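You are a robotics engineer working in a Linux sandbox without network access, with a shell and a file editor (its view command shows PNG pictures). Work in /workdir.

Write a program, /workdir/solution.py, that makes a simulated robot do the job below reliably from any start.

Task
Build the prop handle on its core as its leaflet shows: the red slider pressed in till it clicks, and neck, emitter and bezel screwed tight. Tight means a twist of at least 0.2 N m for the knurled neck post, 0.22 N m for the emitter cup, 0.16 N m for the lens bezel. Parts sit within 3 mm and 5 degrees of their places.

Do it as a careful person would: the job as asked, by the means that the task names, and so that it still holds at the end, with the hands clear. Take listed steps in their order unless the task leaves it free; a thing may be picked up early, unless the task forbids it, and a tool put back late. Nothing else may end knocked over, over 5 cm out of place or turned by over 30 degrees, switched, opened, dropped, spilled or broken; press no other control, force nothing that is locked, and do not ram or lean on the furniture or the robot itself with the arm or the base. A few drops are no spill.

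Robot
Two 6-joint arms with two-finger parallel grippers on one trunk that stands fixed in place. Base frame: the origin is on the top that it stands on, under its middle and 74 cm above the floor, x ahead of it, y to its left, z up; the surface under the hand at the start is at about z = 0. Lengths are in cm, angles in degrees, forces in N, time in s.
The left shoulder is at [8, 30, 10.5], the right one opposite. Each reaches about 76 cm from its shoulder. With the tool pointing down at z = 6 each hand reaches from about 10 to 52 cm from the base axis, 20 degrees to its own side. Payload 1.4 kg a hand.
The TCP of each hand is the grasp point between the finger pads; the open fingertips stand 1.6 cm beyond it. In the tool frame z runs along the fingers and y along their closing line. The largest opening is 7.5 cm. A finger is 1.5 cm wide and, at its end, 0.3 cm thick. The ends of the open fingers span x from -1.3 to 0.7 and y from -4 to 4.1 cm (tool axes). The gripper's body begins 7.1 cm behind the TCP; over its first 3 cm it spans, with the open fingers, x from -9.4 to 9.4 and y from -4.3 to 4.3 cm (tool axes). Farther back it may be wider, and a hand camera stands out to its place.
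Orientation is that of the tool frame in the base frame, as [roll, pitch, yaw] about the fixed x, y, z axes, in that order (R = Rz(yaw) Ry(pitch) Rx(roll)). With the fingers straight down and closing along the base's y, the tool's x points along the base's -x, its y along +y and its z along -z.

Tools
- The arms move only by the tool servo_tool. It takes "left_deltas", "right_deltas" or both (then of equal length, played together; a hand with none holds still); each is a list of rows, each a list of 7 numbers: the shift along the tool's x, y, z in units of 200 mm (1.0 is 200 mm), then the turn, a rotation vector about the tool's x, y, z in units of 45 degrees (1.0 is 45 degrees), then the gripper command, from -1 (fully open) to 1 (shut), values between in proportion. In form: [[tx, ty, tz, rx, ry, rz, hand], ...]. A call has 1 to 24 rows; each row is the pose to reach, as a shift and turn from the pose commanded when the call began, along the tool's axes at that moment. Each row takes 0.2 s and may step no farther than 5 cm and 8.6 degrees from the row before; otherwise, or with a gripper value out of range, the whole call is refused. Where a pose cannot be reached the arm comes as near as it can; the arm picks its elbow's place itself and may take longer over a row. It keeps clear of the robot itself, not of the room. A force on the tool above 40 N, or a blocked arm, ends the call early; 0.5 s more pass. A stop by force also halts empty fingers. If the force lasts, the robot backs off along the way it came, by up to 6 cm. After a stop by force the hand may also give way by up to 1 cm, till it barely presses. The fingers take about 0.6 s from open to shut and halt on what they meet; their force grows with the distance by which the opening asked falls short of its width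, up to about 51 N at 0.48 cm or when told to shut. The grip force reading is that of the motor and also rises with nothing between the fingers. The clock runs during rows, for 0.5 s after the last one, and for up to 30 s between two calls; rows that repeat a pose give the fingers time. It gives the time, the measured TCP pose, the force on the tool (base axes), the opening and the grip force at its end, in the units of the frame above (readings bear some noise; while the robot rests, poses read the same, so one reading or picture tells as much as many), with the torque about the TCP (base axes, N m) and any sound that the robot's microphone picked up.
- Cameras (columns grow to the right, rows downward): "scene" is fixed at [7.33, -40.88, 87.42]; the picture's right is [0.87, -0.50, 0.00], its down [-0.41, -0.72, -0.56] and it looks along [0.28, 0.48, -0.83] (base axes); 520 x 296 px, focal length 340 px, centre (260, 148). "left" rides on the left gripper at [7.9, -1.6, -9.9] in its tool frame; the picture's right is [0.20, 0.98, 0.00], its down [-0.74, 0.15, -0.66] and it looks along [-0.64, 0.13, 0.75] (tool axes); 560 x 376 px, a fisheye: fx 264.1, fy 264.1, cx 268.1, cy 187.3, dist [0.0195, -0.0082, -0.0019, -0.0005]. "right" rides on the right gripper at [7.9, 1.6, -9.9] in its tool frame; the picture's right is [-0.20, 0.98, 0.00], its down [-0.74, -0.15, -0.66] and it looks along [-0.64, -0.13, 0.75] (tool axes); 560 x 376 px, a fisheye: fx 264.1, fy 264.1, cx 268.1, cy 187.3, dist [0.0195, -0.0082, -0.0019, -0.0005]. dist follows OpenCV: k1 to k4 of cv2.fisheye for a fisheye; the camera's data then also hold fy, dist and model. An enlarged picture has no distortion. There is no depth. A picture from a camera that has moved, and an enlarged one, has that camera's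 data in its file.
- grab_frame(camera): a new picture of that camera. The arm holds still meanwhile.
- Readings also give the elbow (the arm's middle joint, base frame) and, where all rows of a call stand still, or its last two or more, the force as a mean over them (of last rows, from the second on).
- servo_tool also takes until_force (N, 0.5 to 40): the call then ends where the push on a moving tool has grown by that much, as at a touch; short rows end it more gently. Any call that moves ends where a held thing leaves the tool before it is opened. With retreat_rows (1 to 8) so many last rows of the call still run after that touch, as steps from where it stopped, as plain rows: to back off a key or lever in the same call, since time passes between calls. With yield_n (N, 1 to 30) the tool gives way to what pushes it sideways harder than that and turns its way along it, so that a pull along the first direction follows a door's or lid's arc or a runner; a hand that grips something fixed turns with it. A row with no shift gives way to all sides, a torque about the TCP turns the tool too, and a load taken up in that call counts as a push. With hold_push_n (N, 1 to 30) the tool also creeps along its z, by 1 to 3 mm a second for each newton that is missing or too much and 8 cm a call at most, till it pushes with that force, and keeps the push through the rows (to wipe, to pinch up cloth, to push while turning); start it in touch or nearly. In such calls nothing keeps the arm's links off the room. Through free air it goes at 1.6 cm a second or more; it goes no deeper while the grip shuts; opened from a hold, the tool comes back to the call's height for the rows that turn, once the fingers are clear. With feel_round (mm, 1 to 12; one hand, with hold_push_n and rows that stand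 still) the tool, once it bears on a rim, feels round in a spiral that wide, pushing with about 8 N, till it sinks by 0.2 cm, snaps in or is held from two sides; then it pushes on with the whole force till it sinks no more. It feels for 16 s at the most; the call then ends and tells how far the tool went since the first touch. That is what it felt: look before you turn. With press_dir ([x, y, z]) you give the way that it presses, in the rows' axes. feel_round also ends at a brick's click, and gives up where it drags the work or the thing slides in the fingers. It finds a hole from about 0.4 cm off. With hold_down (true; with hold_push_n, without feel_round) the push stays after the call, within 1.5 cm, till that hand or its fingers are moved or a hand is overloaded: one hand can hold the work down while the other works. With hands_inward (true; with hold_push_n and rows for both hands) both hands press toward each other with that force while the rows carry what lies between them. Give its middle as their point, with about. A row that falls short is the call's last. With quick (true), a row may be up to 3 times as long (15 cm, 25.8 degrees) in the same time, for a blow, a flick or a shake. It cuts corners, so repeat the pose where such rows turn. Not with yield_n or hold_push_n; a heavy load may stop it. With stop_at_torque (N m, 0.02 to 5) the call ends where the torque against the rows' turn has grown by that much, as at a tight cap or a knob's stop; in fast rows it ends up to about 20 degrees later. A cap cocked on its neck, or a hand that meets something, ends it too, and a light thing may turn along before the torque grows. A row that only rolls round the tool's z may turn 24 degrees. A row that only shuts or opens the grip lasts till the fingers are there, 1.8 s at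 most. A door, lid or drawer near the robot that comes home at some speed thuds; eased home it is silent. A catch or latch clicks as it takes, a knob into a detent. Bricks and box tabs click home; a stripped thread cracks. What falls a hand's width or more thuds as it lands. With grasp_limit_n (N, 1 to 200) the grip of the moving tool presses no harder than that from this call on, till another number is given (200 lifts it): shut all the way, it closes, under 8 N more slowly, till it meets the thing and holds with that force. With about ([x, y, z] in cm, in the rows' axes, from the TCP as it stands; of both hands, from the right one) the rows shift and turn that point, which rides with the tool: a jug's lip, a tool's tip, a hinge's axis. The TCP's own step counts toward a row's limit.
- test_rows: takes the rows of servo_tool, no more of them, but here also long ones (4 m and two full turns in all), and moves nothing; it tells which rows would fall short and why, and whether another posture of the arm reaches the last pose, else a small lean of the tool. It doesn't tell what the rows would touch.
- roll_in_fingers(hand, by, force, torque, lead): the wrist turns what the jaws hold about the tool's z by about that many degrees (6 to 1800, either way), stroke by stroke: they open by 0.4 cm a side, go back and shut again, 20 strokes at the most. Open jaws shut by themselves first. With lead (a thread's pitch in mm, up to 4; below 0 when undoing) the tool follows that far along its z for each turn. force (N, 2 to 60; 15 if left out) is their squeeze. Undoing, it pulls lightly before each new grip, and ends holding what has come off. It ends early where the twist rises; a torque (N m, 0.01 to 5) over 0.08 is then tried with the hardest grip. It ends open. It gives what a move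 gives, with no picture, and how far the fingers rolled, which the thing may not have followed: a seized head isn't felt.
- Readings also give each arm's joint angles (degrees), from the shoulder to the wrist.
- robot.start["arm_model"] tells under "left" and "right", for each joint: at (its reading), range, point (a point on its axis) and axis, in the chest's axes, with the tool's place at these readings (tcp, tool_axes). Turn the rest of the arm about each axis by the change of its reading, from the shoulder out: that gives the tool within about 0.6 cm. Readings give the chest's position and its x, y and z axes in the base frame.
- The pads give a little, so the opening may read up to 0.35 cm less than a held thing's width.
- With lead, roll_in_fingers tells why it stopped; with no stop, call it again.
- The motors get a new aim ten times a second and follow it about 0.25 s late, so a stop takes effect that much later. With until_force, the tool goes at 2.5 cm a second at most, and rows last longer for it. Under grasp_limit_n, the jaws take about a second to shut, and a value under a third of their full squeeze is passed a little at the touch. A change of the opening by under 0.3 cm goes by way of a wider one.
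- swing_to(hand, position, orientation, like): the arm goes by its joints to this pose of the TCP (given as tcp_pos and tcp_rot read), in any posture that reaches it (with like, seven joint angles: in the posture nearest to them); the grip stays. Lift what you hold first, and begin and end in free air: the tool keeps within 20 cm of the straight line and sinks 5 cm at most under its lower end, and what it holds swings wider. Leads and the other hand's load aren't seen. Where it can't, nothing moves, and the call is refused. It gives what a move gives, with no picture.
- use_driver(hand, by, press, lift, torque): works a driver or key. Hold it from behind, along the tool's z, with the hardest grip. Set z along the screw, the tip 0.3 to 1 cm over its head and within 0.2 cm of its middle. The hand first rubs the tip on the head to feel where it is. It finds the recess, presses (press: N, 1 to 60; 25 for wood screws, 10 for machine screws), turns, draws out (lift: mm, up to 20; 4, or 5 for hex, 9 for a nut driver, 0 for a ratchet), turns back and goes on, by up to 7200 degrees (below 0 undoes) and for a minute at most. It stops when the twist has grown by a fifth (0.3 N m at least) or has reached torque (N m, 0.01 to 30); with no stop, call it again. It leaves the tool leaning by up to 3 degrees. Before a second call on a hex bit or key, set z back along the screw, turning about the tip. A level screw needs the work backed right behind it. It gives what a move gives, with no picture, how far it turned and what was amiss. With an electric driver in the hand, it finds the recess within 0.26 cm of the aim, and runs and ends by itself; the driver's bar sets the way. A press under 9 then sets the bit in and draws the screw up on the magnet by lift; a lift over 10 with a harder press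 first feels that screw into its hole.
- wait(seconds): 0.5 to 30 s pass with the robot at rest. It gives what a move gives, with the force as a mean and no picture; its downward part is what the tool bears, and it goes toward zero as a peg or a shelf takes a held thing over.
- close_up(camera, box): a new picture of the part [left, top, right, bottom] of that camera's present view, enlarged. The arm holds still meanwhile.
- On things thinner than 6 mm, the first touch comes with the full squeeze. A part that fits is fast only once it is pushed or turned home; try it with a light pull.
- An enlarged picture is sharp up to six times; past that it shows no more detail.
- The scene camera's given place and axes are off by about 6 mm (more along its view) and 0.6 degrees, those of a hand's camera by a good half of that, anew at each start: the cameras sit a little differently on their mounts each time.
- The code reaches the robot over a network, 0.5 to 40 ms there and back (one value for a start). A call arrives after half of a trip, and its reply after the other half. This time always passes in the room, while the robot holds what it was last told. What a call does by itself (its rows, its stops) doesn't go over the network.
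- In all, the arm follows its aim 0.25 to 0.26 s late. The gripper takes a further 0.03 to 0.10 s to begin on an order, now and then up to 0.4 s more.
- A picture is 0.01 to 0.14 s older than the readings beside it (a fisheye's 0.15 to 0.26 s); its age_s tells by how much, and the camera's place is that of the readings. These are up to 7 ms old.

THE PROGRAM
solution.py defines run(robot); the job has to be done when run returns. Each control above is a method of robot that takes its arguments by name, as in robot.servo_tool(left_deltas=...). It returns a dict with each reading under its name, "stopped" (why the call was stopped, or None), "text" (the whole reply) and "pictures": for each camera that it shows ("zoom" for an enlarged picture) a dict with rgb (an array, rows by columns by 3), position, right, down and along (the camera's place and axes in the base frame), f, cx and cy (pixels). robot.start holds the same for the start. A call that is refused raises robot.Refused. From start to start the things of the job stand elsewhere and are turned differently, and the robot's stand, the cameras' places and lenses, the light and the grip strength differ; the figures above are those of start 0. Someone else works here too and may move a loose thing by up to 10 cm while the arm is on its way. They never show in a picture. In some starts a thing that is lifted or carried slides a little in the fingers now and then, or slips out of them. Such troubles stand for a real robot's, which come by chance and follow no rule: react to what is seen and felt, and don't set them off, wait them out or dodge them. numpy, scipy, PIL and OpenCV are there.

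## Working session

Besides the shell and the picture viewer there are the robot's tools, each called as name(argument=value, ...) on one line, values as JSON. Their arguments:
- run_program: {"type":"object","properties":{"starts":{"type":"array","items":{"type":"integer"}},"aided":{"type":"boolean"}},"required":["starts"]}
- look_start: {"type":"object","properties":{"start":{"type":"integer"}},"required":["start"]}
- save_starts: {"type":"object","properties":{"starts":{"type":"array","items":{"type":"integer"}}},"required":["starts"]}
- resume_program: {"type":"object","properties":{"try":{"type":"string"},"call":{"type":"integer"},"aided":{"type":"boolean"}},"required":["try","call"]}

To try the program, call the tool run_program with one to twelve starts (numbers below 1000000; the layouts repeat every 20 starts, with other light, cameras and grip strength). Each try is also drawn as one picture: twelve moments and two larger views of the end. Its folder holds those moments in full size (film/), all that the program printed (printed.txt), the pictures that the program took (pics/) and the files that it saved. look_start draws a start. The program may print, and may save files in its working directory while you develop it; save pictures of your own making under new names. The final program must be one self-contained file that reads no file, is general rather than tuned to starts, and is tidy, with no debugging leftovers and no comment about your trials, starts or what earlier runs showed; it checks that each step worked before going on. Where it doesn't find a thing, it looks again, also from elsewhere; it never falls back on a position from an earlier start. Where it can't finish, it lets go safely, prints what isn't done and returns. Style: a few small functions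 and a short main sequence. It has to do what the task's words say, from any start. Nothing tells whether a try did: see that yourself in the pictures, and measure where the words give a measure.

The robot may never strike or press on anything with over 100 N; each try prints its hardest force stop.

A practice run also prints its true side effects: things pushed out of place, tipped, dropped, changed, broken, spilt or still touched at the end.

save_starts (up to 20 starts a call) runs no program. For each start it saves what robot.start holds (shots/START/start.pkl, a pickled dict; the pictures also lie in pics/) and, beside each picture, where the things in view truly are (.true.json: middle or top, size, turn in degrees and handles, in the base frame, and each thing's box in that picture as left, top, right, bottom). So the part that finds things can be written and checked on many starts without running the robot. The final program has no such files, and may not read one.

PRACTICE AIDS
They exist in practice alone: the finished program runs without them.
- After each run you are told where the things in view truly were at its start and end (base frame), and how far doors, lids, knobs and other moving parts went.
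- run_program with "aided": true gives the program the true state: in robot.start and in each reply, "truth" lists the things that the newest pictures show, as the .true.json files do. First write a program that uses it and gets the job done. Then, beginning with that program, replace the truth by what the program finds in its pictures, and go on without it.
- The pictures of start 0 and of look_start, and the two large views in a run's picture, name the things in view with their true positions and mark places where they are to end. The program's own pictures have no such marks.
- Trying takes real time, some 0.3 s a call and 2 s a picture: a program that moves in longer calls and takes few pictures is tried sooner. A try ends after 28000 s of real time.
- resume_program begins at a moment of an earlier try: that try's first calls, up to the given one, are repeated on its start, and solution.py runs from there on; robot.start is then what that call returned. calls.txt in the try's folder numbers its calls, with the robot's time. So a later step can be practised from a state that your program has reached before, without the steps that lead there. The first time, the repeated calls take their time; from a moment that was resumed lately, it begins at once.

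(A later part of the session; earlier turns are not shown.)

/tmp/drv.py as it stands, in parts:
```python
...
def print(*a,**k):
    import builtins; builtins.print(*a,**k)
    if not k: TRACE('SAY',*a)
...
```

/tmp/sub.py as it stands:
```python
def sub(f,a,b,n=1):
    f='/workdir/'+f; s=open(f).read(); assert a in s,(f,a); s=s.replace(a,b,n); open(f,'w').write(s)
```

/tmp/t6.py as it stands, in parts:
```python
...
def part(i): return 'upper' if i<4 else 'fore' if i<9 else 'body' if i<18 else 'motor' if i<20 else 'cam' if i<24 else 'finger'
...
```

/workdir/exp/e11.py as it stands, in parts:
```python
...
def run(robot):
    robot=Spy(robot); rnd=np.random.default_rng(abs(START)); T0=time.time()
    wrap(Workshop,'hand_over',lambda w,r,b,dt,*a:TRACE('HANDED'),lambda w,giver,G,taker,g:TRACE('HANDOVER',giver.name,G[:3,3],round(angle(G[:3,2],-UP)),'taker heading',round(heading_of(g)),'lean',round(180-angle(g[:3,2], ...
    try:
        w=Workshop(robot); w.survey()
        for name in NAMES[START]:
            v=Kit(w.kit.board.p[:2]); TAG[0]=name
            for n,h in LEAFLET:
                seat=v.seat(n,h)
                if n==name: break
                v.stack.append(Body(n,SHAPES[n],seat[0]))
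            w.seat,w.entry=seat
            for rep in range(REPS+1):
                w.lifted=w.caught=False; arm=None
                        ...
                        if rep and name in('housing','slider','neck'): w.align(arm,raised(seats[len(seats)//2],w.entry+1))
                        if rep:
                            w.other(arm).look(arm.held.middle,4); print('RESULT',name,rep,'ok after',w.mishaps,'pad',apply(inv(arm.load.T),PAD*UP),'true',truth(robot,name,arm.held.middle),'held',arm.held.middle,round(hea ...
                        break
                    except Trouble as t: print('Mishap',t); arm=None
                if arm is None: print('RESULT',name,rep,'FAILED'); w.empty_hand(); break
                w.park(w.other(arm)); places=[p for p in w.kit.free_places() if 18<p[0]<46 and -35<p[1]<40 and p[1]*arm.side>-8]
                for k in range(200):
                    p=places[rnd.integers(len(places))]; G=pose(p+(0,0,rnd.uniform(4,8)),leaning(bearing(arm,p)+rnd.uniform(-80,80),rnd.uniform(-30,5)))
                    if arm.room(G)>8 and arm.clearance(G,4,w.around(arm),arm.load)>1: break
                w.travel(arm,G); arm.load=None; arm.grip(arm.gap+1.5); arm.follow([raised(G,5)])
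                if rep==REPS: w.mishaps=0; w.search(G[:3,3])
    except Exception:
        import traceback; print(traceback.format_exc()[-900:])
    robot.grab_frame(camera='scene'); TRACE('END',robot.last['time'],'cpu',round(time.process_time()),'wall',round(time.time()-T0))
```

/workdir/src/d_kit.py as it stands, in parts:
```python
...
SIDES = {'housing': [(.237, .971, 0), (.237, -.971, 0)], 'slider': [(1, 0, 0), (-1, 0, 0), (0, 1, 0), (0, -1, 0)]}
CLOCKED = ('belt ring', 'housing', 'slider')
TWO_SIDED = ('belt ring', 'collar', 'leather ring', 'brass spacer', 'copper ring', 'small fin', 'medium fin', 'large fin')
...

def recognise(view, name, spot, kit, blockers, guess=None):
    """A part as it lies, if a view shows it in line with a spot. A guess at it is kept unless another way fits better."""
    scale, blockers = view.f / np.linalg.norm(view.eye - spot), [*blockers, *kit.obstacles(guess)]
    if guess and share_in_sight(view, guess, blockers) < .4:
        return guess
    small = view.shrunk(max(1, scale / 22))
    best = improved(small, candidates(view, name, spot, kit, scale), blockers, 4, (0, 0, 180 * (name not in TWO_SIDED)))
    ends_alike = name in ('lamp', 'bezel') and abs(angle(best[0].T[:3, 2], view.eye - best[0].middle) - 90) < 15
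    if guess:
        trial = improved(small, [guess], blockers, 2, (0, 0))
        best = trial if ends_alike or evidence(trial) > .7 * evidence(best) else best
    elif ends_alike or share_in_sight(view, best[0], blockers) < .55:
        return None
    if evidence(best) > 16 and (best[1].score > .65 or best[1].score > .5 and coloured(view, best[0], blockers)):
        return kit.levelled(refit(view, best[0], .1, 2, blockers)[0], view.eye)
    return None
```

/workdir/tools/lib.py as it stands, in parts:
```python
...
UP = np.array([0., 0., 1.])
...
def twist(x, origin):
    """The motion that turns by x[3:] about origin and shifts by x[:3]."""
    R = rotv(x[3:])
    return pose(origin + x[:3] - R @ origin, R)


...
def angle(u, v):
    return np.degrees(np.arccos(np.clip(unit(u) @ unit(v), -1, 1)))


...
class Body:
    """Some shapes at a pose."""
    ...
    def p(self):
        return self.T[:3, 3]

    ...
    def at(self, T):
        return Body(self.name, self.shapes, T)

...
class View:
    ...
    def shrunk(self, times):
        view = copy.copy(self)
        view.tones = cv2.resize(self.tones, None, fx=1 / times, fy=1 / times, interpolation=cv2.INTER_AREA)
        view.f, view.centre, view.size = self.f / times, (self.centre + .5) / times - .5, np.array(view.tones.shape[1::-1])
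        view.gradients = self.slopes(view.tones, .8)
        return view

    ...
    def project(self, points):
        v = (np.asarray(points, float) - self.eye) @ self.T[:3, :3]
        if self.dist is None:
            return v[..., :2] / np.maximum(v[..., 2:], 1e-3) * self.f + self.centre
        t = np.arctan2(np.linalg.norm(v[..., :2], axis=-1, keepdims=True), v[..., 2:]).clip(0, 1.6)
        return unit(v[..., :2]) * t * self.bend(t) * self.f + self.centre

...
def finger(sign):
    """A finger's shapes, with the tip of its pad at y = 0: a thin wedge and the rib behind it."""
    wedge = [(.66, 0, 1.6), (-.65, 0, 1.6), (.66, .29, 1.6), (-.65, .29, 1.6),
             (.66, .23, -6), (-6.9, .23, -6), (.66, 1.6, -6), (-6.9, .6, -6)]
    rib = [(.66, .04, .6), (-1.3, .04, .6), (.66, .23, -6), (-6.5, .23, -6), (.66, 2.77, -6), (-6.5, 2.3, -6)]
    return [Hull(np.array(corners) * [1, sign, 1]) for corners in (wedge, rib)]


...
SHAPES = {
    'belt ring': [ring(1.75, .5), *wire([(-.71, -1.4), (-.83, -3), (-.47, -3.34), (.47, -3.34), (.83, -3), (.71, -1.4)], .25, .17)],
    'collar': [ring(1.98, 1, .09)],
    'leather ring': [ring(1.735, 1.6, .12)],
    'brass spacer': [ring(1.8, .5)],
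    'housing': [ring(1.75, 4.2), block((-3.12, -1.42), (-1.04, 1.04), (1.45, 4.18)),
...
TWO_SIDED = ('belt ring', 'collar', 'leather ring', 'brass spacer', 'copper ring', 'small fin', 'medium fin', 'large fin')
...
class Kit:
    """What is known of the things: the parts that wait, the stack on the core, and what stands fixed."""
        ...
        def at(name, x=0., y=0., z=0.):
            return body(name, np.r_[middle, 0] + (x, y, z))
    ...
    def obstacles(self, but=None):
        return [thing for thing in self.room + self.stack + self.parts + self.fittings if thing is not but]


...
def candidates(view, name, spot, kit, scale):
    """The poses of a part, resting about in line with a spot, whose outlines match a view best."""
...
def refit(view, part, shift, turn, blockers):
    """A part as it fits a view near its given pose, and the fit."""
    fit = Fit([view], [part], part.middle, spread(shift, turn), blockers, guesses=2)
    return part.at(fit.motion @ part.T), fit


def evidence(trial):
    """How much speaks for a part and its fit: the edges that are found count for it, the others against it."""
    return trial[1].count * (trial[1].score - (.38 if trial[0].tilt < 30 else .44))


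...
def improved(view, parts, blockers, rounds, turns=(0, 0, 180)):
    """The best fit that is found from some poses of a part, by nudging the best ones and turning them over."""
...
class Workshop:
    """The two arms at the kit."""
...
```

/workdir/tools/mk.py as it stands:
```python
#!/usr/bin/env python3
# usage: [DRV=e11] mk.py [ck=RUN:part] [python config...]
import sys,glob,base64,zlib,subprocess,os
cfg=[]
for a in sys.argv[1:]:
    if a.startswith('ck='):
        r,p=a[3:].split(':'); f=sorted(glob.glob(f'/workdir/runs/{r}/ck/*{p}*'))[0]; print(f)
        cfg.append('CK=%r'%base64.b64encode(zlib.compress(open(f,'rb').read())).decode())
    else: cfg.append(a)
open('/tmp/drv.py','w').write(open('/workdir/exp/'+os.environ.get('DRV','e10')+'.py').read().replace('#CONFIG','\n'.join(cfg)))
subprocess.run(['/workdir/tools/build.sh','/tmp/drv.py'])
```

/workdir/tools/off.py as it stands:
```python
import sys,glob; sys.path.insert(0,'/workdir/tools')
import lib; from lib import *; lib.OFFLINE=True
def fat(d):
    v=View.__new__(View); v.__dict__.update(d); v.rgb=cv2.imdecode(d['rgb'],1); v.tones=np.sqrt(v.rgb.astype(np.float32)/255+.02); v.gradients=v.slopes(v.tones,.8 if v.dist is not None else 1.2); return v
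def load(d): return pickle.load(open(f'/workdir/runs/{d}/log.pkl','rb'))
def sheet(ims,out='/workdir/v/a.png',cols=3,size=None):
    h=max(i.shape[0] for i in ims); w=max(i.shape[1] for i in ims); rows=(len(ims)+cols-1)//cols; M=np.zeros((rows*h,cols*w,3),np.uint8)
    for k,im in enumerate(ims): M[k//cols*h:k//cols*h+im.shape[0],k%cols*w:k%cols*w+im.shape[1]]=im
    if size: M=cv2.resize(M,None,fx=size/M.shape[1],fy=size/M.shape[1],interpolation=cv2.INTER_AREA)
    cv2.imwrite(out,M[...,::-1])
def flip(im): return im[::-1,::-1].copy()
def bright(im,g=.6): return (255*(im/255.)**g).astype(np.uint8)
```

```bash
cd /workdir; python3 - <<'EOF'
import sys; sys.path.insert(0,'tools')
from off import *
ims=[]
for n in (63,69,120,126,165,168,172,179):
    d=pickle.load(open(f'runs/045_start2/rec/{n:04d}.pkl','rb')); v=fat(d['view']); h,w=v.rgb.shape[:2]
    c=v.project(d['spot']).astype(int); x,y=np.clip(c-130,0,[w-260,h-260])
    ims.append(cv2.resize(flip(v.rgb[y:y+260,x:x+260]),(330,330)))
for l in open('runs/045_start2/trace.txt'):
    if ' fit ' in l and 'slider' in l and 76<int(l[1:l.index(']')])<100:
        print(l.strip()); ims.append(cv2.resize(cv2.imread('runs/045_start2/fits/%03d.jpg'%int(l.split()[2]))[...,::-1],(330,330)))
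sheet(ims,cols=4)
EOF
```

```text
[81] fit 25 slider s=0.79 x=[ 0.16  0.03 -0.25] [ 0.07 -1.34  1.98] cpu 0.0
[84] fit 26 slider s=0.75 x=[-0.    0.07  0.05] [-0.17  0.54 -1.94] cpu 0.1
[98] fit 28 slider s=0.85 x=[-0.06 -0.11  0.07] [-1.5  -0.28  0.72] cpu 0.0
[99] fit 30 slider s=0.86 x=[-0.04 -0.07  0.11] [-1.09 -1.34 -0.47] cpu 0.0
```

View /workdir/v/a.png

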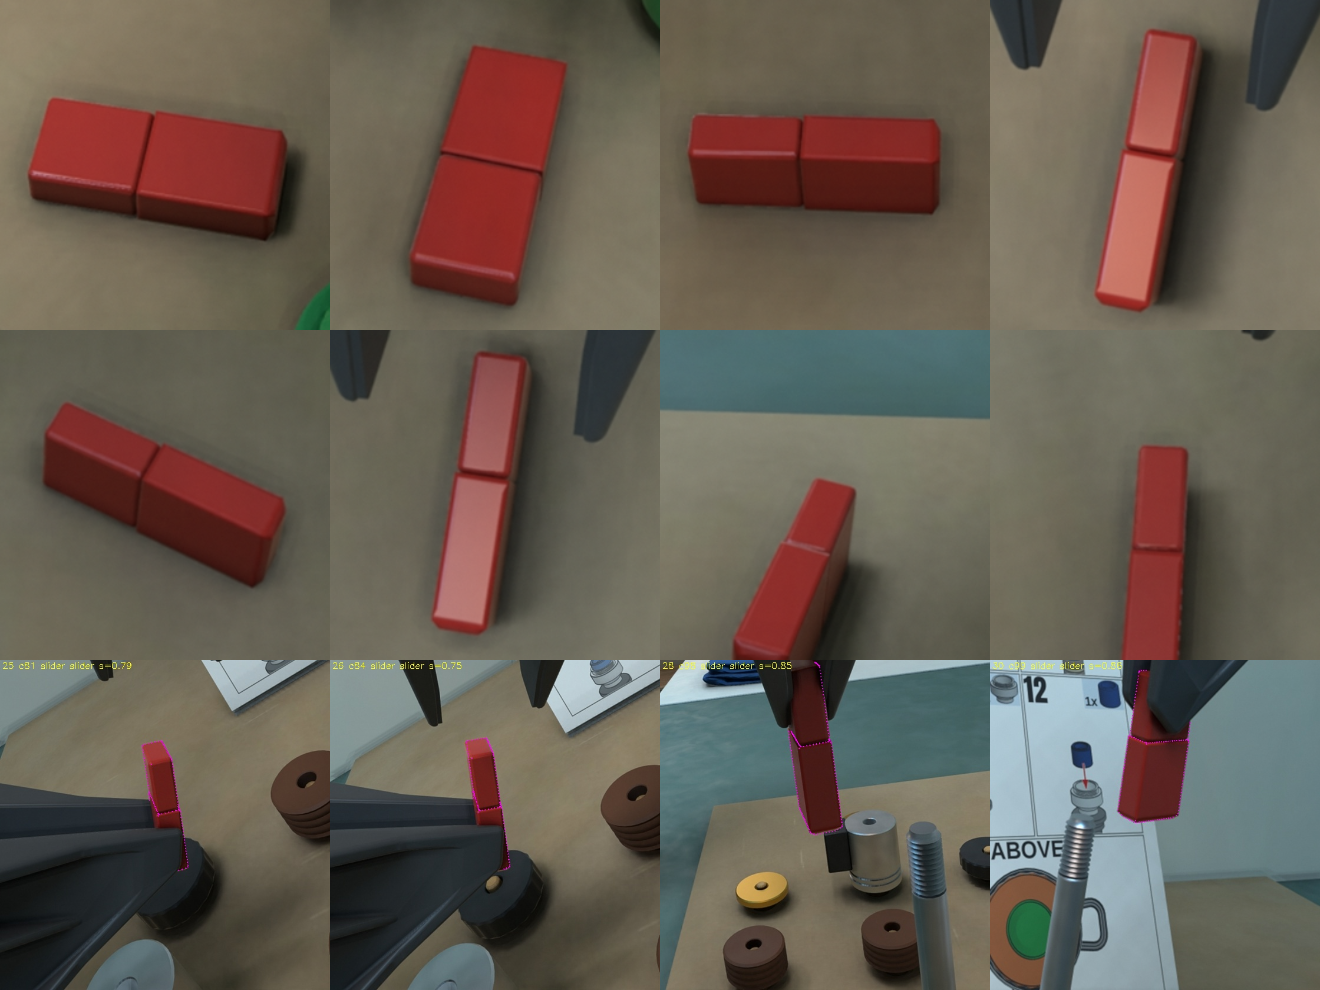

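```bash
cd /workdir; export OMP_NUM_THREADS=1 OPENBLAS_NUM_THREADS=1; cat > tools/guess.py <<'EOF'
import sys; sys.path.insert(0,'/workdir/tools')
from off import *
def B(l):
    out=[]
    for i,(n,T) in enumerate(l): out.append(Body(n,finger((-1,1)[i%2]) if n=='finger' else SHAPES[n],T))
    return out
def rec(f):
    d=pickle.load(open(f,'rb')); v=fat(d['view']); kit=Kit(d['K']); kit.parts,kit.stack=B(d['parts']),B(d['stack']); n=d['name']
    g=d.get('guess'); g=None if g is None else Body(n,SHAPES[n],g)
    return v,n,d['spot'],kit,B(d.get('blockers',[])),g
if __name__=='__main__':
  for f in sorted(sum((glob.glob(a) for a in sys.argv[1:]),[])):
    v,n,spot,kit,bl,g=rec(f)
    if g is None: continue
    scale,bl=v.f/np.linalg.norm(v.eye-spot),bl+kit.obstacles(); small=v.shrunk(max(1,scale/22))
    best=improved(small,candidates(v,n,spot,kit,scale),bl,4,(0,0,180*(n not in TWO_SIDED))); tr=improved(small,[g],bl,2,(0,0)); ti=refit(small,g,[.4,.4,.25],[2,2,6],bl)
    S=lambda t:f'tilt {t[0].tilt:3.0f} d {angle(t[0].T[:3,2],g.T[:3,2]):3.0f} {np.linalg.norm(t[0].middle-g.middle):.1f} s {t[1].score:.2f} n {t[1].count} e {evidence(t):3.0f}'
    print(f[5:],n,'| best',S(best),'| free',S(tr),'| tight',S(ti),'| view',round(angle(g.T[:3,2],v.eye-g.middle)),flush=True)
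EOF
(python3 tools/guess.py 'runs/045_start7/rec/*.pkl' > /tmp/g7.txt 2>&1 &); python3 tools/guess.py 'runs/045_start2/rec/*.pkl'; sleep 25; cat /tmp/g7.txt
```

```text
045_start2/rec/0069.pkl slider | best tilt  88 d   2 0.1 s 0.86 n 113 e  47 | free tilt  90 d   0 0.0 s 0.86 n 111 e  46 | tight tilt  91 d   1 0.0 s 0.80 n 66 e  24 | view 56
045_start2/rec/0126.pkl slider | best tilt   8 d  96 1.1 s 0.75 n 115 e  43 | free tilt  89 d   1 0.2 s 0.63 n 115 e  22 | tight tilt  90 d   0 0.1 s 0.56 n 108 e  13 | view 91
045_start2/rec/0138.pkl slider | best tilt  82 d   8 0.1 s 0.72 n 116 e  32 | free tilt  82 d   8 0.1 s 0.67 n 96 e  22 | tight tilt  90 d   1 0.0 s 0.65 n 100 e  21 | view 90
045_start2/rec/0168.pkl slider | best tilt   7 d  93 1.4 s 0.76 n 110 e  42 | free tilt  89 d   1 0.2 s 0.75 n 86 e  26 | tight tilt  90 d   2 0.2 s 0.68 n 80 e  19 | view 91
045_start2/rec/0172.pkl slider | best tilt  91 d  91 1.5 s 0.85 n 106 e  43 | free tilt   5 d   5 0.5 s 0.27 n 91 e -10 | tight tilt   0 d   0 0.5 s 0.26 n 94 e -12 | view 53
045_start2/rec/0176.pkl slider | best tilt   5 d  93 1.8 s 0.77 n 115 e  45 | free tilt  91 d   1 0.3 s 0.71 n 76 e  21 | tight tilt  90 d   0 0.1 s 0.69 n 81 e  21 | view 92
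045_start2/rec/0179.pkl slider | best tilt   6 d   6 1.6 s 0.81 n 124 e  53 | free tilt   3 d   3 0.8 s 0.85 n 110 e  51 | tight tilt   1 d   1 0.9 s 0.84 n 105 e  49 | view 27
045_start2/rec/0188.pkl slider | best tilt  89 d  89 1.2 s 0.86 n 73 e  31 | free tilt  12 d  12 1.3 s 0.66 n 83 e  23 | tight tilt   1 d   1 1.0 s 0.31 n 107 e  -8 | view 38
045_start2/rec/0191.pkl slider | best tilt  90 d  94 1.3 s 0.78 n 77 e  26 | free tilt  11 d   4 0.2 s 0.65 n 82 e  22 | tight tilt  14 d   1 0.2 s 0.55 n 84 e  14 | view 14
045_start7/rec/0065.pkl housing | best tilt   5 d   4 0.2 s 0.77 n 342 e 134 | free tilt   6 d   3 0.2 s 0.76 n 348 e 133 | tight tilt   6 d   3 0.2 s 0.76 n 350 e 133 | view 50
045_start7/rec/0101.pkl housing | best tilt   1 d   1 0.2 s 0.74 n 394 e 141 | free tilt   1 d   1 0.2 s 0.74 n 396 e 142 | tight tilt   0 d   0 0.2 s 0.73 n 386 e 134 | view 57
045_start7/rec/0134.pkl housing | best tilt  90 d   0 0.2 s 0.74 n 330 e  99 | free tilt  90 d   1 0.1 s 0.75 n 331 e 102 | tight tilt  90 d   1 0.1 s 0.74 n 332 e 101 | view 82
045_start7/rec/0176.pkl lamp | best tilt   0 d   0 0.1 s 0.76 n 207 e  79 | free tilt   1 d   1 0.1 s 0.72 n 208 e  71 | tight tilt   1 d   1 0.1 s 0.73 n 208 e  73 | view 56
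045_start7/rec/0205.pkl lamp | best tilt 112 d  92 0.3 s 0.61 n 116 e  20 | free tilt  85 d   2 0.2 s 0.76 n 164 e  53 | tight tilt  88 d   0 0.2 s 0.83 n 112 e  43 | view 89
045_start7/rec/0227.pkl lamp | best tilt  91 d 179 0.3 s 0.87 n 159 e  68 | free tilt  90 d   2 0.3 s 0.77 n 107 e  35 | tight tilt  89 d   0 0.3 s 0.73 n 114 e  34 | view 94
045_start7/rec/0249.pkl lamp | best tilt   1 d   1 0.2 s 0.78 n 209 e  83 | free tilt   1 d   1 0.2 s 0.77 n 209 e  81 | tight tilt   1 d   1 0.2 s 0.77 n 209 e  81 | view 56
045_start7/rec/0272.pkl lamp | best tilt   0 d   9 0.2 s 0.76 n 196 e  75 | free tilt   1 d   9 0.2 s 0.75 n 164 e  61 | tight tilt   8 d   1 0.1 s 0.58 n 170 e  33 | view 65
```

```bash
cd /workdir; python3 - <<'EOF'
import sys; sys.path.insert(0,'tools')
from off import *
ims=[]
fs=[f for f in sorted(glob.glob('runs/0*_start[24]9/rec/*.pkl')+glob.glob('runs/045_start7/rec/*.pkl'))]
for f in fs:
    d=pickle.load(open(f,'rb'))
    if d['name']!='lamp': continue
    v=fat(d['view']); h,w=v.rgb.shape[:2]
    c=v.project(d['spot']).astype(int); x,y=np.clip(c-110,0,[w-220,h-220])
    im=cv2.resize(flip(v.rgb[y:y+220,x:x+220]),(260,260)); cv2.putText(im,f[5:-4],(2,12),0,.4,(255,255,0)); ims.append(im)
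sheet(ims,cols=5)
EOF
```

```text
(no output)
```

View /workdir/v/a.png

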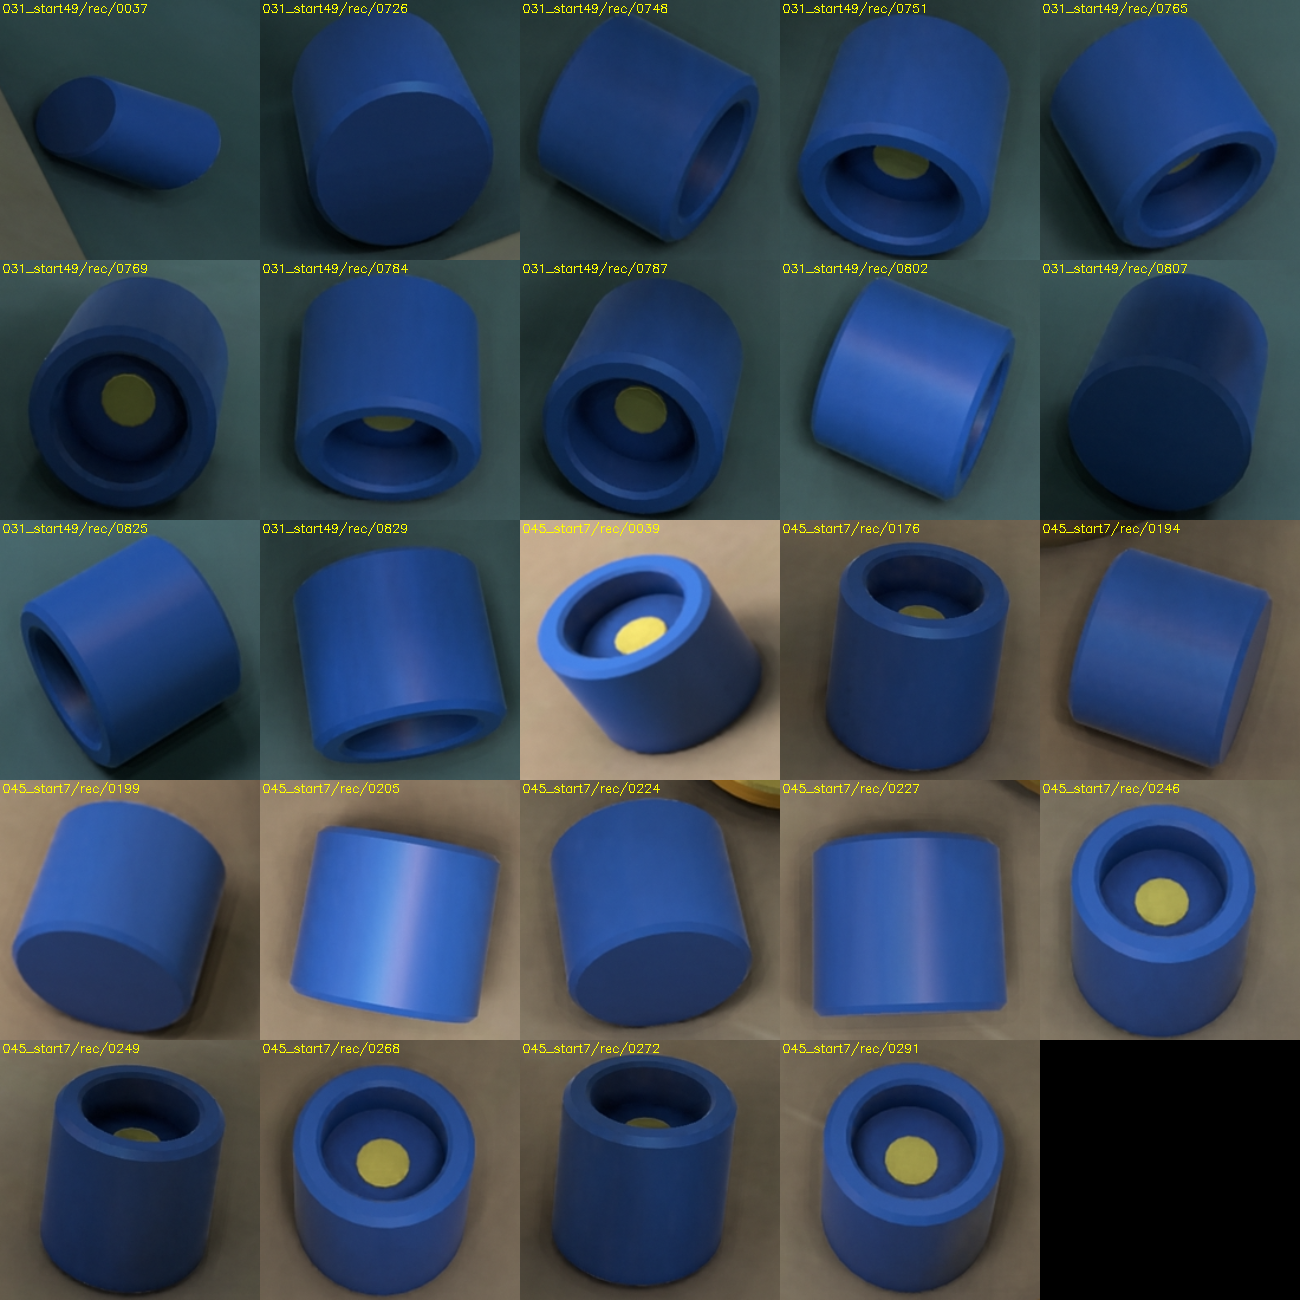

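```bash
cd /workdir; export OMP_NUM_THREADS=1 OPENBLAS_NUM_THREADS=1; cat > tools/flip.py <<'EOF'
import sys; sys.path.insert(0,'/workdir/tools')
from guess import *
fs=[f for f in sorted(sum((glob.glob(a) for a in sys.argv[3:]),[])) if pickle.load(open(f,'rb'))['name']==sys.argv[2]]
for f in fs[int(sys.argv[1])::2]:
    v,n,spot,kit,bl,g=rec(f); kit.parts=[p for p in kit.parts if p.name!=n]
    scale,bl=v.f/np.linalg.norm(v.eye-spot),bl+kit.obstacles(); small=v.shrunk(max(1,scale/22))
    best=improved(small,candidates(v,n,spot,kit,scale),bl,4,(0,0,180)); p=best[0]
    fl=p.at(p.T@twist([0,0,0,np.pi,0,0],p.height/2*UP)); tr=improved(small,[fl],bl,2,(0,0))
    S=lambda t:f'tilt {t[0].tilt:3.0f} view {angle(t[0].T[:3,2],v.eye-t[0].middle):3.0f} s {t[1].score:.2f} n {t[1].count} e {evidence(t):3.0f}'
    print(f[5:],'| best',S(best),'| flipped',S(tr),'| full',S(refit(v,p,.1,2,bl)),'|',S(refit(v,fl,.1,2,bl)),flush=True)
EOF
(python3 tools/flip.py 0 lamp 'runs/031_start49/rec/*.pkl' 'runs/045_start7/rec/*.pkl' > /tmp/g7.txt 2>&1 &); python3 tools/flip.py 1 lamp 'runs/031_start49/rec/*.pkl' 'runs/045_start7/rec/*.pkl' > /tmp/g8.txt 2>&1; sleep 6; sort /tmp/g7.txt /tmp/g8.txt
```

```text
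031_start49/rec/0037.pkl | best tilt  90 view 124 s 0.75 n 90 e  28 | flipped tilt  90 view  57 s 0.56 n 122 e  15 | full tilt  90 view 124 s 0.73 n 89 e  25 | tilt  90 view  56 s 0.54 n 124 e  12
031_start49/rec/0726.pkl | best tilt  90 view 144 s 0.84 n 128 e  51 | flipped tilt  90 view  37 s 0.63 n 219 e  42 | full tilt  89 view 142 s 0.66 n 424 e  95 | tilt  90 view  36 s 0.60 n 598 e  93
031_start49/rec/0748.pkl | best tilt  91 view  73 s 0.85 n 198 e  80 | flipped tilt  90 view 108 s 0.76 n 118 e  38 | full tilt  90 view  72 s 0.75 n 566 e 177 | tilt  89 view 107 s 0.57 n 456 e  60
031_start49/rec/0751.pkl | best tilt  90 view  49 s 0.86 n 205 e  85 | flipped tilt  85 view 126 s 0.88 n 117 e  52 | full tilt  90 view  49 s 0.73 n 720 e 209 | tilt  89 view 129 s 0.69 n 445 e 112
031_start49/rec/0765.pkl | best tilt  90 view  61 s 0.88 n 206 e  90 | flipped tilt  86 view 115 s 0.84 n 116 e  47 | full tilt  90 view  61 s 0.78 n 591 e 201 | tilt  89 view 118 s 0.67 n 437 e 102
031_start49/rec/0769.pkl | best tilt  90 view  26 s 0.77 n 227 e  76 | flipped tilt  90 view 154 s 0.90 n 123 e  56 | full tilt  90 view  26 s 0.67 n 621 e 144 | tilt  90 view 154 s 0.62 n 455 e  83
031_start49/rec/0784.pkl | best tilt  90 view  56 s 0.87 n 208 e  90 | flipped tilt  85 view 119 s 0.85 n 116 e  48 | full tilt  90 view  56 s 0.76 n 592 e 188 | tilt  88 view 122 s 0.69 n 433 e 107
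031_start49/rec/0787.pkl | best tilt  90 view  38 s 0.88 n 216 e  96 | flipped tilt  90 view 143 s 0.86 n 125 e  53 | full tilt  90 view  38 s 0.75 n 580 e 178 | tilt  89 view 141 s 0.69 n 406 e 101
031_start49/rec/0802.pkl | best tilt  90 view  81 s 0.79 n 188 e  65 | flipped tilt  90 view  99 s 0.74 n 116 e  35 | full tilt  90 view  81 s 0.69 n 519 e 128 | tilt  90 view  99 s 0.59 n 414 e  63
031_start49/rec/0807.pkl | best tilt  90 view 140 s 0.86 n 127 e  54 | flipped tilt  90 view  40 s 0.59 n 215 e  33 | full tilt  89 view 138 s 0.67 n 408 e  92 | tilt  90 view  40 s 0.57 n 572 e  73
031_start49/rec/0825.pkl | best tilt  90 view  74 s 0.78 n 196 e  67 | flipped tilt  90 view 106 s 0.77 n 115 e  38 | full tilt  90 view  74 s 0.74 n 544 e 162 | tilt  90 view 107 s 0.61 n 431 e  75
031_start49/rec/0829.pkl | best tilt  90 view  73 s 0.83 n 180 e  70 | flipped tilt  90 view 108 s 0.77 n 110 e  36 | full tilt  90 view  72 s 0.75 n 672 e 210 | tilt  89 view 107 s 0.58 n 483 e  70
045_start7/rec/0039.pkl | best tilt   1 view  48 s 0.78 n 221 e  87 | flipped tilt 179 view 132 s 0.87 n 130 e  56 | full tilt   1 view  48 s 0.70 n 463 e 149 | tilt 179 view 132 s 0.70 n 242 e  63
045_start7/rec/0176.pkl | best tilt   0 view  57 s 0.76 n 207 e  79 | flipped tilt 180 view 124 s 0.87 n 112 e  48 | full tilt   1 view  57 s 0.66 n 527 e 149 | tilt 179 view 123 s 0.70 n 305 e  79
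045_start7/rec/0194.pkl | best tilt  90 view  81 s 0.74 n 190 e  57 | flipped tilt  90 view  99 s 0.74 n 113 e  34 | full tilt  91 view  82 s 0.59 n 551 e  83 | tilt  89 view  98 s 0.64 n 449 e  89
045_start7/rec/0199.pkl | best tilt  85 view 117 s 0.87 n 116 e  50 | flipped tilt  91 view  59 s 0.64 n 202 e  40 | full tilt  88 view 120 s 0.71 n 433 e 118 | tilt  95 view  63 s 0.44 n 589 e  -2
045_start7/rec/0205.pkl | best tilt 112 view 100 s 0.61 n 116 e  20 | flipped tilt  65 view  77 s 0.51 n 187 e  14 | full tilt 112 view 100 s 0.26 n 461 e -82 | tilt  66 view  78 s 0.24 n 576 e -114
045_start7/rec/0224.pkl | best tilt  85 view 117 s 0.86 n 118 e  50 | flipped tilt  90 view  58 s 0.62 n 207 e  38 | full tilt  88 view 121 s 0.70 n 433 e 114 | tilt  95 view  62 s 0.42 n 582 e -12
045_start7/rec/0227.pkl | best tilt  91 view  86 s 0.87 n 159 e  68 | flipped tilt  90 view  95 s 0.77 n 106 e  35 | full tilt  91 view  86 s 0.78 n 505 e 172 | tilt  90 view  95 s 0.66 n 446 e  97
045_start7/rec/0246.pkl | best tilt   0 view  31 s 0.76 n 230 e  87 | flipped tilt 180 view 149 s 0.91 n 97 e  46 | full tilt   0 view  32 s 0.63 n 545 e 137 | tilt 180 view 148 s 0.61 n 388 e  66
045_start7/rec/0249.pkl | best tilt   1 view  57 s 0.78 n 209 e  83 | flipped tilt 179 view 123 s 0.85 n 124 e  51 | full tilt   1 view  57 s 0.68 n 533 e 162 | tilt 179 view 123 s 0.73 n 307 e  90
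045_start7/rec/0268.pkl | best tilt   8 view  37 s 0.77 n 229 e  90 | flipped tilt 180 view 151 s 0.92 n 101 e  49 | full tilt   9 view  38 s 0.43 n 558 e  28 | tilt 171 view 141 s 0.48 n 415 e  18
045_start7/rec/0272.pkl | best tilt   0 view  57 s 0.76 n 196 e  75 | flipped tilt 179 view 123 s 0.90 n 95 e  44 | full tilt   0 view  57 s 0.77 n 501 e 197 | tilt 180 view 123 s 0.84 n 277 e 111
045_start7/rec/0291.pkl | best tilt   1 view  29 s 0.80 n 231 e  97 | flipped tilt 180 view 151 s 0.92 n 99 e  48 | full tilt   0 view  29 s 0.65 n 526 e 142 | tilt 180 view 151 s 0.65 n 373 e  77
```

```bash
cd /workdir; cp /tmp/sub.py tools/sub.py; cat > /tmp/ed5.py <<'EOF'
import sys; sys.path.insert(0,'/workdir/tools')
from sub import sub
F='src/d_kit.py'
sub(F,'''CLOCKED = (''','''# Seen square to this axis of theirs, within so many degrees, some parts look the same in different poses.
DOUBTFUL = {'lamp': (2, 23), 'bezel': (2, 15), 'slider': (0, 15)}
CLOCKED = (''')
sub(F,'''    ends_alike = name in ('lamp', 'bezel') and abs(angle(best[0].T[:3, 2], view.eye - best[0].middle) - 90) < 15
    if guess:
        trial = improved(small, [guess], blockers, 2, (0, 0))
        best = trial if ends_alike or evidence(trial) > .7 * evidence(best) else best
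    elif ends_alike or share''','''    if guess:
        trial = improved(small, [guess], blockers, 2, (0, 0))
        best = trial if doubtful(view, best[0]) or evidence(trial) > .7 * evidence(best) else best
    elif doubtful(view, best[0]) or share''')
sub(F,'''def recognise(''','''def doubtful(view, part):
    axis, within = DOUBTFUL.get(part.name, (0, 0))
    return abs(angle(part.T[:3, axis], view.eye - part.middle) - 90) < within


def recognise(''')
sub('exp/e11.py','''    try:
        w=Workshop''','''    _plan=Workshop.plan; Workshop.plan=lambda w,p:None if p.tilt>50 and w.mishaps<3 else _plan(w,p)
    try:
        w=Workshop''')
sub('exp/e11.py','rnd.uniform(-30,5)','rnd.uniform(-45,-15)')
EOF
python3 /tmp/ed5.py; DRV=e11 tools/mk.py "NAMES={2:['slider','cup'],7:['housing','bezel'],13:['neck','lamp'],12:['housing','lens']}" REPS=3
```

```text
(no output)
```

run_program(starts=[2,7,13,12], aided=true)

```text
start 2: the program ran to its end; ended at 1093 s after 461 calls; force stops 0; side effects: none; picture: runs/046_start2/film.png
truly, at the start (base frame, cm): belt ring middle [29.3, 4.1, 2.3], turned -90.0 degrees; ribbed collar middle [37.1, 20.0, 2.5], turned -90.0 degrees; leather grip ring middle [21.5, 12.5, 2.8], turned -90.0 degrees; brass spacer middle [29.3, 27.5, 2.3], turned -90.0 degrees; leather grip ring middle [37.1, 5.0, 2.8], turned -90.0 degrees; brass spacer middle [21.5, 20.0, 2.3], turned -90.0 degrees; leather grip ring middle [29.3, 12.5, 2.8], turned -90.0 degrees; brass spacer middle [21.5, 5.0, 2.3], turned -90.0 degrees; leather grip ring middle [37.1, 12.5, 2.8], turned -90.0 degrees; switch housing middle [28.6, 20.0, 4.1], turned -90.0 degrees; copper ring middle [21.5, -32.6, 2.4], turned -90.0 degrees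; small cooling fin middle [21.5, -17.0, 2.5], turned -90.0 degrees; medium cooling fin middle [37.1, -32.6, 2.5], turned -90.0 degrees; large cooling fin middle [29.3, -17.0, 2.5], turned -90.0 degrees; lamp module middle [12.3, -0.2, 1.2], turned -103.0 degrees; green lens middle [18.6, -8.5, 2.2], turned 99.0 degrees
truly, at the end (base frame, cm): belt ring middle [29.3, 4.1, 2.3], turned -90.0 degrees; ribbed collar middle [37.1, 20.0, 2.5], turned -90.0 degrees; leather grip ring middle [21.5, 12.5, 2.8], turned -90.0 degrees; brass spacer middle [29.3, 27.5, 2.3], turned -90.0 degrees; leather grip ring middle [37.1, 5.0, 2.8], turned -90.0 degrees; brass spacer middle [21.5, 20.0, 2.3], turned -90.0 degrees; leather grip ring middle [29.3, 12.5, 2.8], turned -90.0 degrees; brass spacer middle [21.5, 5.0, 2.3], turned -90.0 degrees; leather grip ring middle [37.1, 12.5, 2.8], turned -90.0 degrees; switch housing middle [28.6, 20.0, 4.1], turned -90.0 degrees; copper ring middle [21.5, -32.6, 2.4], turned -90.0 degrees; small cooling fin middle [21.5, -17.0, 2.5], turned -90.0 degrees; medium cooling fin middle [37.1, -32.6, 2.5], turned -90.0 degrees; large cooling fin middle [29.3, -17.0, 2.5], turned -90.0 degrees; lamp module middle [12.3, -0.2, 1.2], turned -103.0 degrees; green lens middle [18.6, -8.5, 2.2], turned 99.0 degrees
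Mishap the slider lies otherwise than it seemed
Mishap no grasp fits the slider as it lay
Mishap no grasp fits the slider as it lay
RESULT slider 1 ok after 4 pad [-0.   -0.57  2.92] true None held [26.95 -5.83 20.01] 8 334
Mishap the slider is not to be seen
RESULT slider 2 ok after 2 pad [0.02 0.02 3.02] true None held [26.93 -5.84 19.98] 9 508
Mishap no grasp fits the slider as it lay
Mishap no grasp fits the slider as it lay
Mishap no grasp fits the slider as it lay
Mishap no grasp fits the slider as it lay
Mishap no grasp fits the slider as it lay
Mishap no grasp fits the slider as it lay
RESULT slider 3 FAILED
Mishap no grasp fits the cup as it lay
RESULT cup 1 ok after 2 pad [ 0.01 -0.    1.95] true None held [29.22 -5.62 27.68] 65 813
Mishap no grasp fits the cup as it lay
RESULT cup 2 ok after 2 pad [-0.05  0.02  1.94] true None held [29.11 -5.12 27.95] 141 947
Mishap no grasp fits the cup as it lay
RESULT cup 3 ok after 2 pad [-0.04 -0.01  1.88] true None held [29.32 -5.35 27.93] -65 1068

start 7: the program ran to its end; ended at 1019 s after 414 calls; force stops 0; side effects: none; picture: runs/046_start7/film.png
truly, at the start (base frame, cm): belt ring middle [34.3, 14.1, 2.3], turned -90.0 degrees; ribbed collar middle [42.1, 30.0, 2.5], turned -90.0 degrees; leather grip ring middle [26.5, 22.5, 2.8], turned -90.0 degrees; brass spacer middle [34.3, 37.5, 2.3], turned -90.0 degrees; leather grip ring middle [42.1, 15.0, 2.8], turned -90.0 degrees; brass spacer middle [26.5, 30.0, 2.3], turned -90.0 degrees; leather grip ring middle [34.3, 22.5, 2.8], turned -90.0 degrees; brass spacer middle [26.5, 15.0, 2.3], turned -90.0 degrees; leather grip ring middle [42.1, 22.5, 2.8], turned -90.0 degrees; switch housing middle [33.6, 30.0, 4.1], turned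 -90.0 degrees; copper ring middle [26.5, -22.6, 2.4], turned -90.0 degrees; small cooling fin middle [26.5, -7.0, 2.5], turned -90.0 degrees; medium cooling fin middle [42.1, -22.6, 2.5], turned -90.0 degrees; large cooling fin middle [34.3, -7.0, 2.5], turned -90.0 degrees; lamp module middle [23.5, 2.5, 2.4], turned -141.0 degrees; green lens middle [42.7, -32.9, 2.2], turned 36.0 degrees
truly, at the end (base frame, cm): belt ring middle [34.3, 14.1, 2.3], turned -90.0 degrees; ribbed collar middle [42.1, 30.0, 2.5], turned -90.0 degrees; leather grip ring middle [26.5, 22.5, 2.8], turned -90.0 degrees; brass spacer middle [34.3, 37.5, 2.3], turned -90.0 degrees; leather grip ring middle [42.1, 15.0, 2.8], turned -90.0 degrees; brass spacer middle [26.4, 29.9, 2.3], turned -90.0 degrees; leather grip ring middle [34.3, 22.5, 2.8], turned -90.0 degrees; brass spacer middle [26.5, 15.0, 2.3], turned -93.0 degrees; leather grip ring middle [42.1, 22.5, 2.8], turned -90.0 degrees; switch housing middle [27.9, 33.7, 3.1], turned -127.0 degrees; copper ring middle [26.5, -22.6, 2.4], turned -90.0 degrees; small cooling fin middle [26.5, -7.0, 2.5], turned -90.0 degrees; medium cooling fin middle [42.1, -22.6, 2.5], turned -90.0 degrees; large cooling fin middle [34.3, -7.0, 2.5], turned -90.0 degrees; lamp module middle [23.5, 2.5, 2.4], turned -141.0 degrees; green lens middle [44.1, -32.4, 2.2], turned 35.0 degrees
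Mishap no grasp fits the housing as it lay
Mishap no grasp fits the housing as it lay
Mishap the housing lies otherwise than it seemed
Mishap no grasp fits the housing as it lay
RESULT housing 1 ok after 5 pad [-0.72  0.01  3.83] true ([32.7, 3.9, 22.2], -81.0, 1) held [33.05  4.57 22.18] 8 353
RESULT housing 2 ok after 1 pad [-0.02  0.07  3.83] true ([32.7, 4.0, 22.1], -82.0, 0) held [33.11  4.58 22.14] 9 486
RESULT housing 3 ok after 1 pad [ 0.12 -0.08  3.63] true ([32.8, 3.9, 22.2], -81.0, 0) held [33.09  4.6  22.19] 8 610
Mishap the left arm finds no free way
RESULT bezel 1 ok after 2 pad [-0.    0.04  1.83] true None held [32.9   4.42 32.17] -134 863
RESULT bezel 2 ok after 1 pad [-0.    0.11  1.8 ] true None held [32.95  4.65 32.02] 142 991
RESULT bezel 3 ok after 1 pad [ 0.06 -0.09  1.89] true None held [32.94  4.62 31.81] 11 1101

start 13: the program ran to its end; ended at 811 s after 331 calls; force stops 0; side effects: none; picture: runs/046_start13/film.png
truly, at the start (base frame, cm): belt ring middle [34.3, 24.1, 2.3], turned -90.0 degrees; ribbed collar middle [42.1, 40.0, 2.5], turned -90.0 degrees; leather grip ring middle [26.5, 32.5, 2.8], turned -90.0 degrees; brass spacer middle [34.3, 47.5, 2.3], turned -90.0 degrees; leather grip ring middle [42.1, 25.0, 2.8], turned -90.0 degrees; brass spacer middle [26.5, 40.0, 2.3], turned -90.0 degrees; leather grip ring middle [34.3, 32.5, 2.8], turned -90.0 degrees; brass spacer middle [26.5, 25.0, 2.3], turned -90.0 degrees; leather grip ring middle [42.1, 32.5, 2.8], turned -90.0 degrees; switch housing middle [33.6, 40.0, 4.1], turned -90.0 degrees; copper ring middle [26.5, -12.6, 2.4], turned -90.0 degrees; small cooling fin middle [26.5, 3.0, 2.5], turned -90.0 degrees; medium cooling fin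 middle [42.1, -12.6, 2.5], turned -90.0 degrees; large cooling fin middle [34.3, 3.0, 2.5], turned -90.0 degrees; lamp module middle [47.4, -7.1, 2.4], turned 19.0 degrees; green lens middle [17.7, 9.6, 1.0], turned 84.0 degrees
truly, at the end (base frame, cm): belt ring middle [34.3, 24.1, 2.3], turned -90.0 degrees; leather grip ring middle [26.5, 32.5, 2.8], turned -90.0 degrees; brass spacer middle [34.3, 47.5, 2.3], turned -90.0 degrees; leather grip ring middle [42.1, 25.0, 2.8], turned -90.0 degrees; brass spacer middle [26.5, 40.0, 2.3], turned -90.0 degrees; leather grip ring middle [34.3, 32.5, 2.8], turned -90.0 degrees; brass spacer middle [26.5, 25.0, 2.3], turned -90.0 degrees; leather grip ring middle [42.1, 32.5, 2.8], turned -90.0 degrees; switch housing middle [33.6, 40.0, 4.1], turned -90.0 degrees; copper ring middle [26.5, -12.6, 2.4], turned -90.0 degrees; small cooling fin middle [26.5, 3.0, 2.5], turned -90.0 degrees; medium cooling fin middle [42.1, -12.6, 2.5], turned -90.0 degrees; large cooling fin middle [34.2, 3.1, 2.5], turned -89.0 degrees; lamp module middle [24.1, 16.2, 2.5], turned -18.0 degrees; green lens middle [17.7, 9.6, 1.0], turned 84.0 degrees; switch slider middle [42.1, 3.0, 3.0], turned -90.0 degrees
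Mishap no grasp fits the neck as it lay
RESULT neck 1 ok after 2 pad [-0.12 -0.08  1.64] true None held [33.45 14.12 22.92] 98 254
Mishap the left arm was stopped on its way: stopped in row 13 (left hand): the held thing left the tool; the commanded pose is now the measured one
Mishap no grasp fits the neck as it lay
Mishap no grasp fits the neck as it lay
Mishap no grasp fits the neck as it lay
Mishap no grasp fits the neck as it lay
Mishap no grasp fits the neck as it lay
RESULT neck 2 FAILED
RESULT lamp 1 ok after 1 pad [-0.   -0.02  1.96] true ([33.3, 13.7, 29.1], 29.0, 0) held [33.42 13.92 29.19] -32 553
Mishap no grasp fits the lamp as it lay
RESULT lamp 2 ok after 2 pad [-0.06  0.08  2.  ] true ([33.5, 14.0, 29.6], 72.0, 0) held [33.58 13.99 29.51] 24 664
Mishap no grasp fits the lamp as it lay
RESULT lamp 3 ok after 2 pad [-0.02  0.03  1.95] true ([33.4, 13.8, 29.8], 44.0, 0) held [33.54 13.83 29.58] 24 791

start 12: the program ran to its end; ended at 853 s after 319 calls; force stops 0; side effects: none; picture: runs/046_start12/film.png
truly, at the start (base frame, cm): belt ring middle [34.3, 19.1, 2.3], turned -90.0 degrees; ribbed collar middle [42.1, 35.0, 2.5], turned -90.0 degrees; leather grip ring middle [26.5, 27.5, 2.8], turned -90.0 degrees; brass spacer middle [34.3, 42.5, 2.3], turned -90.0 degrees; leather grip ring middle [42.1, 20.0, 2.8], turned -90.0 degrees; brass spacer middle [26.5, 35.0, 2.3], turned -90.0 degrees; leather grip ring middle [34.3, 27.5, 2.8], turned -90.0 degrees; brass spacer middle [26.5, 20.0, 2.3], turned -90.0 degrees; leather grip ring middle [42.1, 27.5, 2.8], turned -90.0 degrees; switch housing middle [33.6, 35.0, 4.1], turned -90.0 degrees; copper ring middle [26.5, -17.6, 2.4], turned -90.0 degrees; small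 cooling fin middle [26.5, -2.0, 2.5], turned -90.0 degrees; medium cooling fin middle [42.1, -17.6, 2.5], turned -90.0 degrees; large cooling fin middle [34.3, -2.0, 2.5], turned -90.0 degrees; lamp module middle [23.4, 13.4, 2.4], turned -87.0 degrees; green lens middle [21.4, -0.7, 2.2], turned 128.0 degrees
truly, at the end (base frame, cm): belt ring middle [34.3, 19.1, 2.3], turned -90.0 degrees; ribbed collar middle [42.1, 35.0, 2.5], turned -90.0 degrees; leather grip ring middle [26.5, 27.5, 2.8], turned -90.0 degrees; brass spacer middle [34.3, 42.5, 2.3], turned -90.0 degrees; leather grip ring middle [42.1, 20.0, 2.8], turned -90.0 degrees; brass spacer middle [26.4, 35.0, 2.3], turned -81.0 degrees; leather grip ring middle [34.3, 27.5, 2.8], turned -90.0 degrees; brass spacer middle [26.5, 20.0, 2.3], turned -90.0 degrees; leather grip ring middle [42.1, 27.5, 2.8], turned -90.0 degrees; switch housing middle [29.6, 35.5, 3.5], turned -178.0 degrees; copper ring middle [26.5, -17.6, 2.4], turned -90.0 degrees; small cooling fin middle [26.5, -2.0, 2.5], turned -90.0 degrees; medium cooling fin middle [42.1, -17.6, 2.5], turned -90.0 degrees; large cooling fin middle [34.3, -2.0, 2.5], turned -90.0 degrees; lamp module middle [23.4, 13.4, 2.4], turned -87.0 degrees; green lens middle [28.1, 13.5, 2.5], turned -51.0 degrees
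Mishap no grasp fits the housing as it lay
Mishap no grasp fits the housing as it lay
Mishap no grasp fits the housing as it lay
Mishap no grasp fits the housing as it lay
Mishap no grasp fits the housing as it lay
Mishap no grasp fits the housing as it lay
RESULT housing 1 FAILED
Mishap the lens is not to be seen
Mishap the lens is not to be seen
Mishap no grasp fits the lens as it lay
Mishap no grasp fits the lens as it lay
RESULT lens 1 ok after 5 pad [ 0.07 -0.01  1.35] true ([33.2, 9.2, 30.3], 41.0, 0) held [33.61  9.78 30.27] 64 663
Mishap no grasp fits the lens as it lay
RESULT lens 2 ok after 2 pad [-0.    0.    1.26] true ([33.6, 9.1, 30.4], 109.0, 0) held [33.98  9.7  30.37] 18 774
Mishap the left arm finds no free way
RESULT lens 3 ok after 2 pad [0.03 0.04 1.31] true ([33.6, 8.9, 30.4], -138.0, 1) held [33.91  9.6  30.35] 90 847
```

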